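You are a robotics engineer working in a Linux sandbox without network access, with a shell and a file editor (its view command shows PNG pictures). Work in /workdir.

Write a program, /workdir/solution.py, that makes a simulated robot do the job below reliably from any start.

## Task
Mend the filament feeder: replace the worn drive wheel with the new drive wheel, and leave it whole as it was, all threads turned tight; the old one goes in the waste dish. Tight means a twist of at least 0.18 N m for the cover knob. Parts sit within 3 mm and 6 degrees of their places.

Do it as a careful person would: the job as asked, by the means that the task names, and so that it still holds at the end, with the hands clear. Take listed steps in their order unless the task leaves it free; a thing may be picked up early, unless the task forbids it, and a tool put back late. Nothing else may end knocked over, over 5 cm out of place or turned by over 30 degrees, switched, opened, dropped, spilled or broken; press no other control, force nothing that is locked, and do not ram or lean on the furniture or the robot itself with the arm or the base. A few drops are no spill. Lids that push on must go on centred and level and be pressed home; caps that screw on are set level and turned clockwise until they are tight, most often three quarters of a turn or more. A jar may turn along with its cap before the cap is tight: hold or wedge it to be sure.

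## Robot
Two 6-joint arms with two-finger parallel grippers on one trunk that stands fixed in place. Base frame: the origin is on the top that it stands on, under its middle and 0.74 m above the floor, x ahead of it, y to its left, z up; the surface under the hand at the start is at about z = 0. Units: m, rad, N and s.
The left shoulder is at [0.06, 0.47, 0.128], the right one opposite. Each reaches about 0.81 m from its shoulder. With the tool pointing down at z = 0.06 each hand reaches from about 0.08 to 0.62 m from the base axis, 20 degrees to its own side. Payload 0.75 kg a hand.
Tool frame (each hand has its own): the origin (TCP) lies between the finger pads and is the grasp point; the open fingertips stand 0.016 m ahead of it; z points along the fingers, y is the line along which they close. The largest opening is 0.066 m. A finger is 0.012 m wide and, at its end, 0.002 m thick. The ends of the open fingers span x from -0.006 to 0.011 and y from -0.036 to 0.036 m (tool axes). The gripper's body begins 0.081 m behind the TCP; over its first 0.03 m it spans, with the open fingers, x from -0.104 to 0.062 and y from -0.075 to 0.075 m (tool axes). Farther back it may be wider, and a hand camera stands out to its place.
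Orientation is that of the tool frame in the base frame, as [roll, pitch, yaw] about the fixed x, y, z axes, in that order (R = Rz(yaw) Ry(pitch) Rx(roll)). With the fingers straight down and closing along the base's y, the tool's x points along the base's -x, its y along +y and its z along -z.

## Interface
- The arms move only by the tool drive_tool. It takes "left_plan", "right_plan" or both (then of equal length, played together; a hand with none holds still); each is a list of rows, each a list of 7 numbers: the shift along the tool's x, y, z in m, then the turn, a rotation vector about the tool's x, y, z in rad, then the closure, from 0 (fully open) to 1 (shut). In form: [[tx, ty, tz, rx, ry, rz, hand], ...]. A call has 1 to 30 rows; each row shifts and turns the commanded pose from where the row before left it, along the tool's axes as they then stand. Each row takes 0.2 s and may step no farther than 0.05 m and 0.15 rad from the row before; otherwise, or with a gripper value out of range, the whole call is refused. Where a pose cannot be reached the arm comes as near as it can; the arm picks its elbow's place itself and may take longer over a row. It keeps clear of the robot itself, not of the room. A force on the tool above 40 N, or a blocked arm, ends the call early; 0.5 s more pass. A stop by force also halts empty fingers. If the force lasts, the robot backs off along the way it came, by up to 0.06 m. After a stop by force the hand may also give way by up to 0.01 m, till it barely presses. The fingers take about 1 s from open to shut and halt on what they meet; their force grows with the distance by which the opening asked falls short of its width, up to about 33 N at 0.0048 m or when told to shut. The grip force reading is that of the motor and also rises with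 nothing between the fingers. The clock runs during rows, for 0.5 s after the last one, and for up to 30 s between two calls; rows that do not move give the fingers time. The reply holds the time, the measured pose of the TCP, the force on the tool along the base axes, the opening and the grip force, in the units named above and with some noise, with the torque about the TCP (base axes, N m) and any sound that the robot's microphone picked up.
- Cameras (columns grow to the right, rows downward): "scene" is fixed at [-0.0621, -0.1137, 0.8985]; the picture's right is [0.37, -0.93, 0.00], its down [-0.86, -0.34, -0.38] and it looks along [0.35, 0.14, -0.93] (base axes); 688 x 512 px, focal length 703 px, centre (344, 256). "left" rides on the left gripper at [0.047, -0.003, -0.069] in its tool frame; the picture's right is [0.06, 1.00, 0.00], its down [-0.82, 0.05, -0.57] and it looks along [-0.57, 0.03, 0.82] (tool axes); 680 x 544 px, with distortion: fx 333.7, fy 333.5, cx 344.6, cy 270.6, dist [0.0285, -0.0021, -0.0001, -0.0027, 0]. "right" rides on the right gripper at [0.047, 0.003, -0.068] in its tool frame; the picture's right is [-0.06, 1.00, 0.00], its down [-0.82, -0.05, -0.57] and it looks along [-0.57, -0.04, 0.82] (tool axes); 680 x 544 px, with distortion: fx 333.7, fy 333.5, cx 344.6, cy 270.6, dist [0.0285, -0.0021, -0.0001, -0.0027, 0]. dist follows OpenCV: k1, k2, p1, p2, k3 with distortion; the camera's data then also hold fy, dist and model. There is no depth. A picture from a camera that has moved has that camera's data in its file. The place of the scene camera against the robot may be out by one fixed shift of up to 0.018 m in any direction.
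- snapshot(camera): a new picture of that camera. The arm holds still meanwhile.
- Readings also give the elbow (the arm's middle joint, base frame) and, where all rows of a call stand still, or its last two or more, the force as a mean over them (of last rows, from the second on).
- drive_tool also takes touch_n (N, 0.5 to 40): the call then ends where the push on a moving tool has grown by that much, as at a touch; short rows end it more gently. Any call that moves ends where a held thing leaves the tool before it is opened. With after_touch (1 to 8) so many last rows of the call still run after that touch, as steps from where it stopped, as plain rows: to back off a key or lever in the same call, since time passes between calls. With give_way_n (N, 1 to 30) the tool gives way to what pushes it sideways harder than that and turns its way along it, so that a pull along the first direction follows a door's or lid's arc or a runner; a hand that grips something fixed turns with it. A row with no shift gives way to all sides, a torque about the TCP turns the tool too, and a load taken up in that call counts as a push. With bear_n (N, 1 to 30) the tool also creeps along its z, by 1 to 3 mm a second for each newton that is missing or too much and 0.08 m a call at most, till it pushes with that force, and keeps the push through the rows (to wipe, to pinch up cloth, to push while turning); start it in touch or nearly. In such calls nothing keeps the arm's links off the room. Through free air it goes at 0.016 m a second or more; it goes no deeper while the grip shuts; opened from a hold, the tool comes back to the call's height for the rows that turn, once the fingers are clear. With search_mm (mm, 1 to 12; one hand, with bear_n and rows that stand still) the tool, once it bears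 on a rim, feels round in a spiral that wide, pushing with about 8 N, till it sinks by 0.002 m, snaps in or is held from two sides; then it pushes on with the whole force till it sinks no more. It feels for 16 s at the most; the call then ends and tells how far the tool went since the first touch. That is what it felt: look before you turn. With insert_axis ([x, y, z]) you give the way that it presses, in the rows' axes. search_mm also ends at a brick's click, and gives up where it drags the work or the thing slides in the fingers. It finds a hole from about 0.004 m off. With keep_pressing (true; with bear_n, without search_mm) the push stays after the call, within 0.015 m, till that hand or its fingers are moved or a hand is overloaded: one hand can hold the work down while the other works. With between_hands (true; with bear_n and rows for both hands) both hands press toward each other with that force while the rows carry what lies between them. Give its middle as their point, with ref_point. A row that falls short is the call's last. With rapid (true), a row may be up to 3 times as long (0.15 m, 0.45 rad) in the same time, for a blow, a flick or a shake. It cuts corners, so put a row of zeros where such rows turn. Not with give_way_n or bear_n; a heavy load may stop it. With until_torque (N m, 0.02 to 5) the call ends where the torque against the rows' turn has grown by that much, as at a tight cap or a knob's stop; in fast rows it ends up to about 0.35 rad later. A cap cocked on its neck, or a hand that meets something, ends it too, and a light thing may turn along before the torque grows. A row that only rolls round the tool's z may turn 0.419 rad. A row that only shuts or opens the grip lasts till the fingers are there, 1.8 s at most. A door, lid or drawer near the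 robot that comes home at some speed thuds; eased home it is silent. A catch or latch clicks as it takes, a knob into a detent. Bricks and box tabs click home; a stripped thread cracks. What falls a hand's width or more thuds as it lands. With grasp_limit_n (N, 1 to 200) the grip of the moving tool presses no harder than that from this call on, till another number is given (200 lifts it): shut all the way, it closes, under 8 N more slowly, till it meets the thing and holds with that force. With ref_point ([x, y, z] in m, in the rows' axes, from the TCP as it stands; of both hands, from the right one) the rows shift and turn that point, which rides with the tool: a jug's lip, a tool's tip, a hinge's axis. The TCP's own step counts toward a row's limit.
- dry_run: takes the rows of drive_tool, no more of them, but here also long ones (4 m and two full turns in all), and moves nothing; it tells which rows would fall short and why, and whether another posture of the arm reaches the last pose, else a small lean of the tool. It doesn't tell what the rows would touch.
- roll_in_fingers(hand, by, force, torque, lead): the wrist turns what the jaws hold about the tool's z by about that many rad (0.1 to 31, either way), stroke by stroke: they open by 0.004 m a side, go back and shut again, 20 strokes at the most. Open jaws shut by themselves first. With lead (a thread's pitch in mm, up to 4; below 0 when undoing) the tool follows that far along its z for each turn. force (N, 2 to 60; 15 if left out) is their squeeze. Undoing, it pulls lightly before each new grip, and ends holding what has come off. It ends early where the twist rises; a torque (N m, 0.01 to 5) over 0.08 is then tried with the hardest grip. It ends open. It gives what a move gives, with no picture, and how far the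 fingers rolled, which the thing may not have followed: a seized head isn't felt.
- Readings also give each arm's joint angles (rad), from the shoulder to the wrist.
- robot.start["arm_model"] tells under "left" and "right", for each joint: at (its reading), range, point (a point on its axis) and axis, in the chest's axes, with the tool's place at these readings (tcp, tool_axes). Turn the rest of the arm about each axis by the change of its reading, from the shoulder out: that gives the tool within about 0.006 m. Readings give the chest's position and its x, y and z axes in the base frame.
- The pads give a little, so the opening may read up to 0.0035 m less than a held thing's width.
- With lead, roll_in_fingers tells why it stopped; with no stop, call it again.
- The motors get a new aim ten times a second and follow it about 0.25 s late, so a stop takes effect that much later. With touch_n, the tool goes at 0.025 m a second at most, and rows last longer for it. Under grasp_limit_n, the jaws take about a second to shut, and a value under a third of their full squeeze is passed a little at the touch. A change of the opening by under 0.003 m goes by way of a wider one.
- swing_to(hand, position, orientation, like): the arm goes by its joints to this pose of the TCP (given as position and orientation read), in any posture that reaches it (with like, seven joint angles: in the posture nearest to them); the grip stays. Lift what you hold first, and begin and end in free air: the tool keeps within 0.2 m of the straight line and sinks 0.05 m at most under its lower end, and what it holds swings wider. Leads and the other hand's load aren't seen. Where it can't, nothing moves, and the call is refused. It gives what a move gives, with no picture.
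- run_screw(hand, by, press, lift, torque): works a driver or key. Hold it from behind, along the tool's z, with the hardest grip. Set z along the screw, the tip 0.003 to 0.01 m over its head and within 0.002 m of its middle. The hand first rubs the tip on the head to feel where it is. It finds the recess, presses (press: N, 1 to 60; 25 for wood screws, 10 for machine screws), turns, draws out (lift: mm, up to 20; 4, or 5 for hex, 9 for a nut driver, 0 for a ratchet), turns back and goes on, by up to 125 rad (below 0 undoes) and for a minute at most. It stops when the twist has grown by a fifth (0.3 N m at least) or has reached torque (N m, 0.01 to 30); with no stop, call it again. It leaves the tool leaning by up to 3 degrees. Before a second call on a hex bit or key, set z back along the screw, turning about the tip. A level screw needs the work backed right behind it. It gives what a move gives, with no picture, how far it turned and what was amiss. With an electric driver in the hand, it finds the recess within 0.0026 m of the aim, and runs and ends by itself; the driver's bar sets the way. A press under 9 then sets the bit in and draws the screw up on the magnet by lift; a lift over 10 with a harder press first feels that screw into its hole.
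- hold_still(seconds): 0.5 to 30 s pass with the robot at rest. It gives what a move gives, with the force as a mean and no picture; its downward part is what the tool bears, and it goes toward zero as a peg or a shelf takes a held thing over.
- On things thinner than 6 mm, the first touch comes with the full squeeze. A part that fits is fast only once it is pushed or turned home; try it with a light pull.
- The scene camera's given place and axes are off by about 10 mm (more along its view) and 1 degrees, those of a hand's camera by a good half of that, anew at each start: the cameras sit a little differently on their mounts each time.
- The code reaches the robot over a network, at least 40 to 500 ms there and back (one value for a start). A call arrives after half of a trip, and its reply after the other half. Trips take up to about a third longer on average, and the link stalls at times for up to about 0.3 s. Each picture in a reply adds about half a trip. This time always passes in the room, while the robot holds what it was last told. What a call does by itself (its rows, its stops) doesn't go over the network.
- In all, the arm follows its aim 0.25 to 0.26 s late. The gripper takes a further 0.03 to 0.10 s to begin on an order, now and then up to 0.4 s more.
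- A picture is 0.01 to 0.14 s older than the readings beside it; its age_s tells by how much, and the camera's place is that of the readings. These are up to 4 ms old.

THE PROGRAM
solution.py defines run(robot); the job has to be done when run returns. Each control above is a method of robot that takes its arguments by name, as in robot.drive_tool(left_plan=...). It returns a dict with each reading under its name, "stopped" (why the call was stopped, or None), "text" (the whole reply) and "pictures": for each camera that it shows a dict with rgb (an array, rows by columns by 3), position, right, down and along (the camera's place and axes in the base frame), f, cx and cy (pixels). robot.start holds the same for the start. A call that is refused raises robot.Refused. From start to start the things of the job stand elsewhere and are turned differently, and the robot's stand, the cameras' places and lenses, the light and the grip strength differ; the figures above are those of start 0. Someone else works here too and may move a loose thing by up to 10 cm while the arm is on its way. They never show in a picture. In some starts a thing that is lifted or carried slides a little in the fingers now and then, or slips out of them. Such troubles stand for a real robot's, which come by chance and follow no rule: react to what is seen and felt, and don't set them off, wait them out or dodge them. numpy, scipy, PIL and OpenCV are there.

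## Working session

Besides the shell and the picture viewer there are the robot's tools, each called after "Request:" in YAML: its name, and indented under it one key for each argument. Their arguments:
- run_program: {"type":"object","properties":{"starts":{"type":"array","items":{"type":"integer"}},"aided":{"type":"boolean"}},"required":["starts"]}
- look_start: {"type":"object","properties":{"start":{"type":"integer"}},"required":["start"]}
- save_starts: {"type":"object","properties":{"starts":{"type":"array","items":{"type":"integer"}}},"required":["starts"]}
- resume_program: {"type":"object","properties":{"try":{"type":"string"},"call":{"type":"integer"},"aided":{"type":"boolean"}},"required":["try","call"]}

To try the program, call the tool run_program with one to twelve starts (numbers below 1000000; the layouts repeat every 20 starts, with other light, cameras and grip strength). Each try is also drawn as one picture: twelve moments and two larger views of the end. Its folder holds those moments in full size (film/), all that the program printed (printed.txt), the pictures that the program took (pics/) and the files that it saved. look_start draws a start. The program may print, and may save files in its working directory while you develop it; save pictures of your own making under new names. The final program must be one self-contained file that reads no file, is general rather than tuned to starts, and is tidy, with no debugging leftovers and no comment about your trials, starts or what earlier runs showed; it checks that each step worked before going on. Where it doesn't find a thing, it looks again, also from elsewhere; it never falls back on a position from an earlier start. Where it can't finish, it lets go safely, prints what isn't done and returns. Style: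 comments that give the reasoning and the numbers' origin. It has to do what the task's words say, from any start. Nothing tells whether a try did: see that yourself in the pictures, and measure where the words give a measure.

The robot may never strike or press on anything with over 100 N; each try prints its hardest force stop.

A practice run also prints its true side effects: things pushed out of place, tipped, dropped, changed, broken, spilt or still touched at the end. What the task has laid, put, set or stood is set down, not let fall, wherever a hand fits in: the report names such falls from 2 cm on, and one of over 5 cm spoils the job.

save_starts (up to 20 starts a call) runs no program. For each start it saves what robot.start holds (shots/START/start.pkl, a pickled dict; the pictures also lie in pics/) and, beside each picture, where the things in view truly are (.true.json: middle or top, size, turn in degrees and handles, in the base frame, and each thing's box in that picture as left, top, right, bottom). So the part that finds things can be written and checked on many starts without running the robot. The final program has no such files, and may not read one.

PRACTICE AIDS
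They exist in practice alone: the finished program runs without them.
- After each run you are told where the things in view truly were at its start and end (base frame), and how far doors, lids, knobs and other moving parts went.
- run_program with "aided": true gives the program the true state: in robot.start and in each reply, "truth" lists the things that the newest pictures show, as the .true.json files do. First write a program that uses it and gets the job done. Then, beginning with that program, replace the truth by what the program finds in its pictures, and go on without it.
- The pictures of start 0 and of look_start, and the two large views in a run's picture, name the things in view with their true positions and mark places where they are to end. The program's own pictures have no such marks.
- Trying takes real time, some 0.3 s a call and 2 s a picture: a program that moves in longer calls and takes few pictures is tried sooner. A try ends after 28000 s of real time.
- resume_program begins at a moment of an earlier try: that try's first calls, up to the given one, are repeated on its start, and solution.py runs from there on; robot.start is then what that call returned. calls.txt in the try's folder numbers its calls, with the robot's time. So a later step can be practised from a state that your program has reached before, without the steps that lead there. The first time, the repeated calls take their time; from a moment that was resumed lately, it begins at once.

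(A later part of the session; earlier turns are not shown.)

Request:
run_program:
  starts: [619,639,659,633,629,628,623,637,625,631,602,604]
  aided: true

```text
start 619: the program ran to its end; ended at 841 s after 608 calls; force stops 0; side effects: none; picture: runs/045_start619/film.png
truly, at the start (base frame, m): filament feeder middle [0.367, -0.028, 0.05], turned 122.0 degrees; new drive wheel middle [0.289, 0.228, 0.014], turned -78.0 degrees; feeder cover middle [0.368, -0.028, 0.082], turned 122.0 degrees; cover knob middle [0.385, -0.017, 0.092], turned 122.0 degrees; worn drive wheel middle [0.367, -0.028, 0.068], turned 122.0 degrees; waste top [0.3, -0.206, 0.004], turned 82.0 degrees; waste dish middle [0.3, -0.206, 0.011], turned 82.0 degrees; spares dish middle [0.3, 0.188, 0.007], turned 64.0 degrees
truly, at the end (base frame, m): filament feeder middle [0.369, -0.028, 0.05], turned 120.0 degrees; new drive wheel middle [0.369, -0.028, 0.068], turned -160.0 degrees; feeder cover middle [0.37, -0.028, 0.082], turned 119.0 degrees; cover knob middle [0.386, -0.018, 0.092], turned 87.0 degrees; worn drive wheel middle [0.303, -0.202, 0.012], turned 92.0 degrees; waste top [0.3, -0.206, 0.004], turned 82.0 degrees; green wiping cloth middle [0.394, -0.732, 0.023], its own corners [[0.433, -0.837, 0.002], [0.429, -0.749, 0.001], [0.329, -0.653, 0.001], [0.422, -0.778, 0.024]], 18% lying open; waste dish middle [0.3, -0.206, 0.011], turned 82.0 degrees; spares dish middle [0.3, 0.188, 0.007], turned 64.0 degrees
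[283] Trouble: the new wheel is not where it was.
[608] Done.

start 639: the program ran to its end; ended at 747 s after 520 calls; force stops 0; side effects: none; picture: runs/045_start639/film.png
truly, at the start (base frame, m): filament feeder middle [0.367, -0.028, 0.05], turned 122.0 degrees; new drive wheel middle [0.289, 0.228, 0.014], turned -78.0 degrees; feeder cover middle [0.368, -0.028, 0.082], turned 122.0 degrees; cover knob middle [0.385, -0.017, 0.092], turned 122.0 degrees; worn drive wheel middle [0.367, -0.028, 0.068], turned 122.0 degrees; waste top [0.3, -0.206, 0.004], turned 82.0 degrees; waste dish middle [0.3, -0.206, 0.011], turned 82.0 degrees; spares dish middle [0.3, 0.188, 0.007], turned 64.0 degrees
truly, at the end (base frame, m): filament feeder middle [0.37, -0.035, 0.05], turned 119.0 degrees; new drive wheel middle [0.37, -0.035, 0.068], turned 138.0 degrees; feeder cover middle [0.371, -0.034, 0.082], turned 119.0 degrees; cover knob middle [0.387, -0.025, 0.092], turned -65.0 degrees; worn drive wheel middle [0.303, -0.199, 0.012], turned 98.0 degrees; waste top [0.301, -0.205, 0.004], turned 82.0 degrees; waste dish middle [0.301, -0.205, 0.011], turned 82.0 degrees; green wiping cloth middle [0.394, -0.732, 0.023], its own corners [[0.433, -0.837, 0.002], [0.429, -0.749, 0.001], [0.329, -0.653, 0.001], [0.422, -0.778, 0.024]], 18% lying open; spares dish middle [0.3, 0.188, 0.007], turned 64.0 degrees
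[520] Done.

start 659: the program ran to its end; ended at 357 s after 221 calls; force stops 0; side effects: none; picture: runs/045_start659/film.png
truly, at the start (base frame, m): filament feeder middle [0.367, -0.028, 0.05], turned 122.0 degrees; new drive wheel middle [0.289, 0.228, 0.014], turned -78.0 degrees; feeder cover middle [0.368, -0.028, 0.082], turned 122.0 degrees; cover knob middle [0.385, -0.017, 0.092], turned 122.0 degrees; worn drive wheel middle [0.367, -0.028, 0.068], turned 122.0 degrees; waste top [0.3, -0.206, 0.004], turned 82.0 degrees; spares dish middle [0.3, 0.188, 0.007], turned 64.0 degrees; waste dish middle [0.3, -0.206, 0.011], turned 82.0 degrees
truly, at the end (base frame, m): filament feeder middle [0.414, -0.023, 0.05], turned -129.0 degrees; new drive wheel middle [0.289, 0.228, 0.014], turned -78.0 degrees; feeder cover middle [0.413, -0.022, 0.082], turned -129.0 degrees; cover knob middle [0.398, -0.011, 0.098], turned 47.0 degrees; waste top [0.3, -0.206, 0.004], turned 82.0 degrees; green wiping cloth middle [0.394, -0.732, 0.023], its own corners [[0.433, -0.837, 0.002], [0.429, -0.749, 0.001], [0.329, -0.653, 0.001], [0.422, -0.778, 0.024]], 18% lying open; waste dish middle [0.3, -0.206, 0.011], turned 82.0 degrees; spares dish middle [0.3, 0.188, 0.007], turned 64.0 degrees; cloth tray middle [0.112, -0.725, 0.013], turned 90.0 degrees
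[142] Trouble: the feeder is not where it was.
[182] Trouble: the feeder is not where it was.
[192] Trouble: a place is beyond the right arm's reach.
[201] Trouble: a place is beyond the right arm's reach.
[210] Trouble: a place is beyond the right arm's reach.
[219] Giving up: a place is beyond the right arm's reach.
[221] Not done: the worn wheel is not in the waste dish; the new wheel is not on its seat; the knob has not been tightened.

start 633: the program ran to its end; ended at 795 s after 521 calls; force stops 0; side effects: none; picture: runs/045_start633/film.png
truly, at the start (base frame, m): filament feeder middle [0.36, -0.088, 0.05], turned 72.0 degrees; new drive wheel middle [0.128, 0.223, 0.008], turned 152.0 degrees; feeder cover middle [0.361, -0.088, 0.082], turned 72.0 degrees; cover knob middle [0.379, -0.094, 0.092], turned 72.0 degrees; worn drive wheel middle [0.36, -0.088, 0.068], turned 72.0 degrees; waste top [0.247, -0.253, 0.004], turned 68.0 degrees; spares dish middle [0.276, 0.187, 0.007], turned 73.0 degrees; waste dish middle [0.247, -0.253, 0.011], turned 68.0 degrees
truly, at the end (base frame, m): filament feeder middle [0.363, -0.092, 0.05], turned 67.0 degrees; new drive wheel middle [0.363, -0.093, 0.068], turned 28.0 degrees; feeder cover middle [0.364, -0.093, 0.082], turned 68.0 degrees; cover knob middle [0.381, -0.1, 0.092], turned -160.0 degrees; worn drive wheel middle [0.25, -0.252, 0.012], turned 64.0 degrees; waste top [0.248, -0.252, 0.004], turned 68.0 degrees; waste dish middle [0.248, -0.252, 0.011], turned 68.0 degrees; spares dish middle [0.276, 0.187, 0.007], turned 73.0 degrees
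[521] Done.

start 629: the program ran to its end; ended at 676 s after 489 calls; force stops 0; side effects: none; picture: runs/045_start629/film.png
truly, at the start (base frame, m): filament feeder middle [0.346, -0.071, 0.05], turned 90.0 degrees; new drive wheel middle [0.157, 0.015, 0.008], turned 85.0 degrees; feeder cover middle [0.347, -0.071, 0.082], turned 90.0 degrees; cover knob middle [0.367, -0.071, 0.092], turned 90.0 degrees; worn drive wheel middle [0.346, -0.071, 0.068], turned 90.0 degrees; waste top [0.232, -0.277, 0.004], turned 65.0 degrees; spares dish middle [0.329, 0.188, 0.007], turned 80.0 degrees; waste dish middle [0.232, -0.277, 0.011], turned 65.0 degrees
truly, at the end (base frame, m): filament feeder middle [0.356, -0.076, 0.05], turned 93.0 degrees; new drive wheel middle [0.356, -0.076, 0.068], turned 12.0 degrees; feeder cover middle [0.357, -0.076, 0.082], turned 94.0 degrees; cover knob middle [0.377, -0.075, 0.092], turned 18.0 degrees; worn drive wheel middle [0.234, -0.27, 0.012], turned 68.0 degrees; waste top [0.234, -0.275, 0.004], turned 65.0 degrees; waste dish middle [0.234, -0.275, 0.011], turned 65.0 degrees; spares dish middle [0.329, 0.188, 0.007], turned 80.0 degrees
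[489] Done.

start 628: the program ran to its end; ended at 804 s after 617 calls; force stops 0; side effects: none; picture: runs/045_start628/film.png
truly, at the start (base frame, m): filament feeder middle [0.145, 0.0, 0.05], turned -55.0 degrees; new drive wheel middle [0.079, -0.213, 0.008], turned -143.0 degrees; feeder cover middle [0.144, 0.0, 0.082], turned -55.0 degrees; cover knob middle [0.128, -0.012, 0.092], turned -55.0 degrees; waste top [0.141, 0.213, 0.004], turned -89.0 degrees; waste dish middle [0.141, 0.213, 0.011], turned -89.0 degrees; spares dish middle [0.212, -0.3, 0.007], turned -83.0 degrees
truly, at the end (base frame, m): filament feeder middle [0.134, -0.001, 0.05], turned -60.0 degrees; new drive wheel middle [0.134, -0.001, 0.068], turned 165.0 degrees; feeder cover middle [0.133, -0.002, 0.082], turned -60.0 degrees; cover knob middle [0.116, -0.011, 0.092], turned -122.0 degrees; worn drive wheel middle [0.143, 0.208, 0.012], turned -86.0 degrees; waste top [0.141, 0.212, 0.004], turned -89.0 degrees; spares dish middle [0.212, -0.3, 0.007], turned -83.0 degrees; cloth tray middle [0.388, 0.675, 0.013], turned -90.0 degrees; waste dish middle [0.141, 0.212, 0.011], turned -89.0 degrees
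[617] Done.

start 623: the program ran to its end; ended at 726 s after 482 calls; force stops 0; side effects: none; picture: runs/045_start623/film.png
truly, at the start (base frame, m): filament feeder middle [0.167, -0.008, 0.05], turned 99.0 degrees; new drive wheel middle [0.274, 0.238, 0.008], turned -49.0 degrees; feeder cover middle [0.168, -0.008, 0.082], turned 99.0 degrees; cover knob middle [0.188, -0.005, 0.092], turned 99.0 degrees; worn drive wheel middle [0.167, -0.008, 0.068], turned 99.0 degrees; waste top [0.155, -0.229, 0.004], turned 75.0 degrees; spares dish middle [0.145, 0.211, 0.007], turned 107.0 degrees; waste dish middle [0.155, -0.229, 0.011], turned 75.0 degrees
truly, at the end (base frame, m): filament feeder middle [0.172, -0.007, 0.05], turned 101.0 degrees; new drive wheel middle [0.172, -0.007, 0.068], turned 18.0 degrees; feeder cover middle [0.173, -0.006, 0.082], turned 101.0 degrees; cover knob middle [0.192, -0.003, 0.092], turned -127.0 degrees; worn drive wheel middle [0.156, -0.223, 0.012], turned 91.0 degrees; waste top [0.155, -0.228, 0.004], turned 75.0 degrees; waste dish middle [0.155, -0.228, 0.011], turned 75.0 degrees; spares dish middle [0.145, 0.211, 0.007], turned 107.0 degrees
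[482] Done.

start 637: the program ran to its end; ended at 723 s after 521 calls; force stops 0; side effects: none; picture: runs/045_start637/film.png
truly, at the start (base frame, m): filament feeder middle [0.136, -0.071, 0.05], turned 72.0 degrees; new drive wheel middle [0.137, 0.093, 0.008], turned 44.0 degrees; feeder cover middle [0.137, -0.072, 0.082], turned 72.0 degrees; cover knob middle [0.155, -0.078, 0.092], turned 72.0 degrees; worn drive wheel middle [0.136, -0.071, 0.068], turned 72.0 degrees; waste top [0.258, -0.227, 0.004], turned 103.0 degrees; spares dish middle [0.259, 0.185, 0.007], turned 118.0 degrees; waste dish middle [0.258, -0.227, 0.011], turned 103.0 degrees
truly, at the end (base frame, m): filament feeder middle [0.14, -0.071, 0.05], turned 74.0 degrees; new drive wheel middle [0.14, -0.07, 0.068], turned -84.0 degrees; feeder cover middle [0.141, -0.07, 0.082], turned 74.0 degrees; cover knob middle [0.159, -0.076, 0.092], turned -130.0 degrees; worn drive wheel middle [0.259, -0.219, 0.012], turned 104.0 degrees; waste top [0.258, -0.227, 0.004], turned 103.0 degrees; waste dish middle [0.258, -0.227, 0.011], turned 103.0 degrees; spares dish middle [0.259, 0.185, 0.007], turned 118.0 degrees
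[521] Done.

start 625: the program ran to its end; ended at 864 s after 510 calls; force stops 0; side effects: none; picture: runs/045_start625/film.png
truly, at the start (base frame, m): filament feeder middle [0.173, 0.004, 0.05], turned -46.0 degrees; new drive wheel middle [0.289, 0.028, 0.008], turned -51.0 degrees; feeder cover middle [0.172, 0.003, 0.082], turned -46.0 degrees; cover knob middle [0.158, -0.01, 0.092], turned -46.0 degrees; worn drive wheel middle [0.173, 0.004, 0.068], turned -46.0 degrees; waste top [0.226, 0.223, 0.004], turned -111.0 degrees; waste dish middle [0.226, 0.223, 0.011], turned -111.0 degrees; spares dish middle [0.197, -0.247, 0.007], turned -53.0 degrees
truly, at the end (base frame, m): filament feeder middle [0.17, 0.004, 0.05], turned -46.0 degrees; new drive wheel middle [0.17, 0.004, 0.068], turned 58.0 degrees; feeder cover middle [0.169, 0.004, 0.082], turned -46.0 degrees; cover knob middle [0.155, -0.01, 0.092], turned 87.0 degrees; worn drive wheel middle [0.229, 0.219, 0.012], turned 74.0 degrees; waste top [0.226, 0.222, 0.004], turned -111.0 degrees; spares dish middle [0.197, -0.247, 0.007], turned -53.0 degrees; waste dish middle [0.226, 0.222, 0.011], turned -111.0 degrees
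[510] Done.

start 631: the program ran to its end; ended at 728 s after 501 calls; force stops 0; side effects: none; picture: runs/045_start631/film.png
truly, at the start (base frame, m): filament feeder middle [0.326, 0.031, 0.05], turned -50.0 degrees; new drive wheel middle [0.29, -0.163, 0.008], turned 20.0 degrees; feeder cover middle [0.325, 0.03, 0.082], turned -50.0 degrees; cover knob middle [0.31, 0.018, 0.092], turned -50.0 degrees; worn drive wheel middle [0.326, 0.031, 0.068], turned -50.0 degrees; waste top [0.13, 0.172, 0.004], turned -78.0 degrees; spares dish middle [0.174, -0.294, 0.007], turned -112.0 degrees; waste dish middle [0.13, 0.172, 0.011], turned -78.0 degrees
truly, at the end (base frame, m): filament feeder middle [0.32, 0.026, 0.05], turned -51.0 degrees; new drive wheel middle [0.32, 0.026, 0.068], turned -3.0 degrees; feeder cover middle [0.32, 0.025, 0.082], turned -50.0 degrees; cover knob middle [0.304, 0.013, 0.092], turned 174.0 degrees; worn drive wheel middle [0.124, 0.173, 0.012], turned 102.0 degrees; waste top [0.13, 0.171, 0.004], turned -78.0 degrees; spares dish middle [0.174, -0.294, 0.007], turned -112.0 degrees; cloth tray middle [0.388, 0.675, 0.013], turned -90.0 degrees; green wiping cloth middle [0.106, 0.682, 0.023], its own corners [[0.066, 0.787, 0.002], [0.071, 0.699, 0.001], [0.17, 0.603, 0.001], [0.078, 0.728, 0.024]], 18% lying open; waste dish middle [0.13, 0.171, 0.011], turned -78.0 degrees
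[501] Done.

start 602: the program ran to its end; ended at 681 s after 479 calls; force stops 0; side effects: none; picture: runs/045_start602/film.png
truly, at the start (base frame, m): filament feeder middle [0.209, -0.031, 0.05], turned 59.0 degrees; new drive wheel middle [0.064, 0.184, 0.008], turned 18.0 degrees; feeder cover middle [0.21, -0.031, 0.082], turned 59.0 degrees; cover knob middle [0.226, -0.042, 0.092], turned 59.0 degrees; worn drive wheel middle [0.209, -0.031, 0.068], turned 59.0 degrees; waste top [0.192, -0.23, 0.004], turned 87.0 degrees; waste dish middle [0.192, -0.23, 0.011], turned 87.0 degrees; spares dish middle [0.213, 0.242, 0.007], turned 97.0 degrees
truly, at the end (base frame, m): filament feeder middle [0.214, -0.031, 0.05], turned 62.0 degrees; new drive wheel middle [0.214, -0.031, 0.068], turned 76.0 degrees; feeder cover middle [0.215, -0.031, 0.082], turned 62.0 degrees; cover knob middle [0.232, -0.04, 0.092], turned 13.0 degrees; worn drive wheel middle [0.195, -0.229, 0.012], turned -90.0 degrees; waste top [0.193, -0.228, 0.004], turned 87.0 degrees; spares dish middle [0.213, 0.242, 0.007], turned 97.0 degrees; waste dish middle [0.193, -0.228, 0.011], turned 87.0 degrees
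[479] Done.

start 604: the program ran to its end; ended at 740 s after 469 calls; force stops 0; side effects: none; picture: runs/045_start604/film.png
truly, at the start (base frame, m): filament feeder middle [0.148, 0.016, 0.05], turned 72.0 degrees; new drive wheel middle [0.15, -0.103, 0.008], turned 180.0 degrees; feeder cover middle [0.149, 0.015, 0.082], turned 72.0 degrees; cover knob middle [0.167, 0.009, 0.092], turned 72.0 degrees; worn drive wheel middle [0.148, 0.016, 0.068], turned 72.0 degrees; waste top [0.199, -0.28, 0.004], turned 56.0 degrees; waste dish middle [0.199, -0.28, 0.011], turned 56.0 degrees; spares dish middle [0.144, 0.183, 0.007], turned 62.0 degrees
truly, at the end (base frame, m): filament feeder middle [0.151, 0.017, 0.05], turned 74.0 degrees; new drive wheel middle [0.151, 0.018, 0.068], turned 140.0 degrees; feeder cover middle [0.152, 0.017, 0.082], turned 74.0 degrees; cover knob middle [0.171, 0.012, 0.092], turned -39.0 degrees; worn drive wheel middle [0.203, -0.285, 0.012], turned 60.0 degrees; waste top [0.201, -0.277, 0.004], turned 56.0 degrees; waste dish middle [0.201, -0.277, 0.011], turned 56.0 degrees; green wiping cloth middle [0.244, -0.782, 0.023], its own corners [[0.283, -0.887, 0.002], [0.279, -0.799, 0.001], [0.179, -0.703, 0.001], [0.271, -0.828, 0.024]], 18% lying open; spares dish middle [0.144, 0.183, 0.007], turned 62.0 degrees
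[469] Done.
```

```bash
cd /workdir; ls; wc -l src/*
```

```text
__pycache__
an1.py
an2.py
an3.py
an4.py
an5.py
an6.py
an7.py
an8.py
an9.py
build.sh
cal.py
cal2.py
cal3.py
cal4.py
cl.py
crop.py
dbg.py
drop_test.py
dv.py
e1.py
e2.py
e3.py
e4.py
e5.py
e6.py
e7.py
ed.py
ev.py
fd.py
fd2.py
final.py
fing.py
flips.py
ins.py
jr.py
kin.py
lib0.py
mc1.py
mkstates.py
mock.py
my
off1.py
off2.py
off3.py
off4.py
off5.py
off6.py
off7.py
old
pics
plot.py
pv.py
runs
s1.py
s2.py
s3.py
shots
solution.py
src
start0
stress.py
t1.py
t2.py
t3.py
t4.py
t5.py
t6.py
t7.py
t8.py
t9.py
test_ins.py
tk.py
tm.py
tq.py
tr.py
tv.py
vis.py
  389 src/a_base.py
  293 src/b_arm.py
  131 src/c_things.py
  896 src/d_job.py
   10 src/head.py
   67 src/z_dev.py
 1786 total
```

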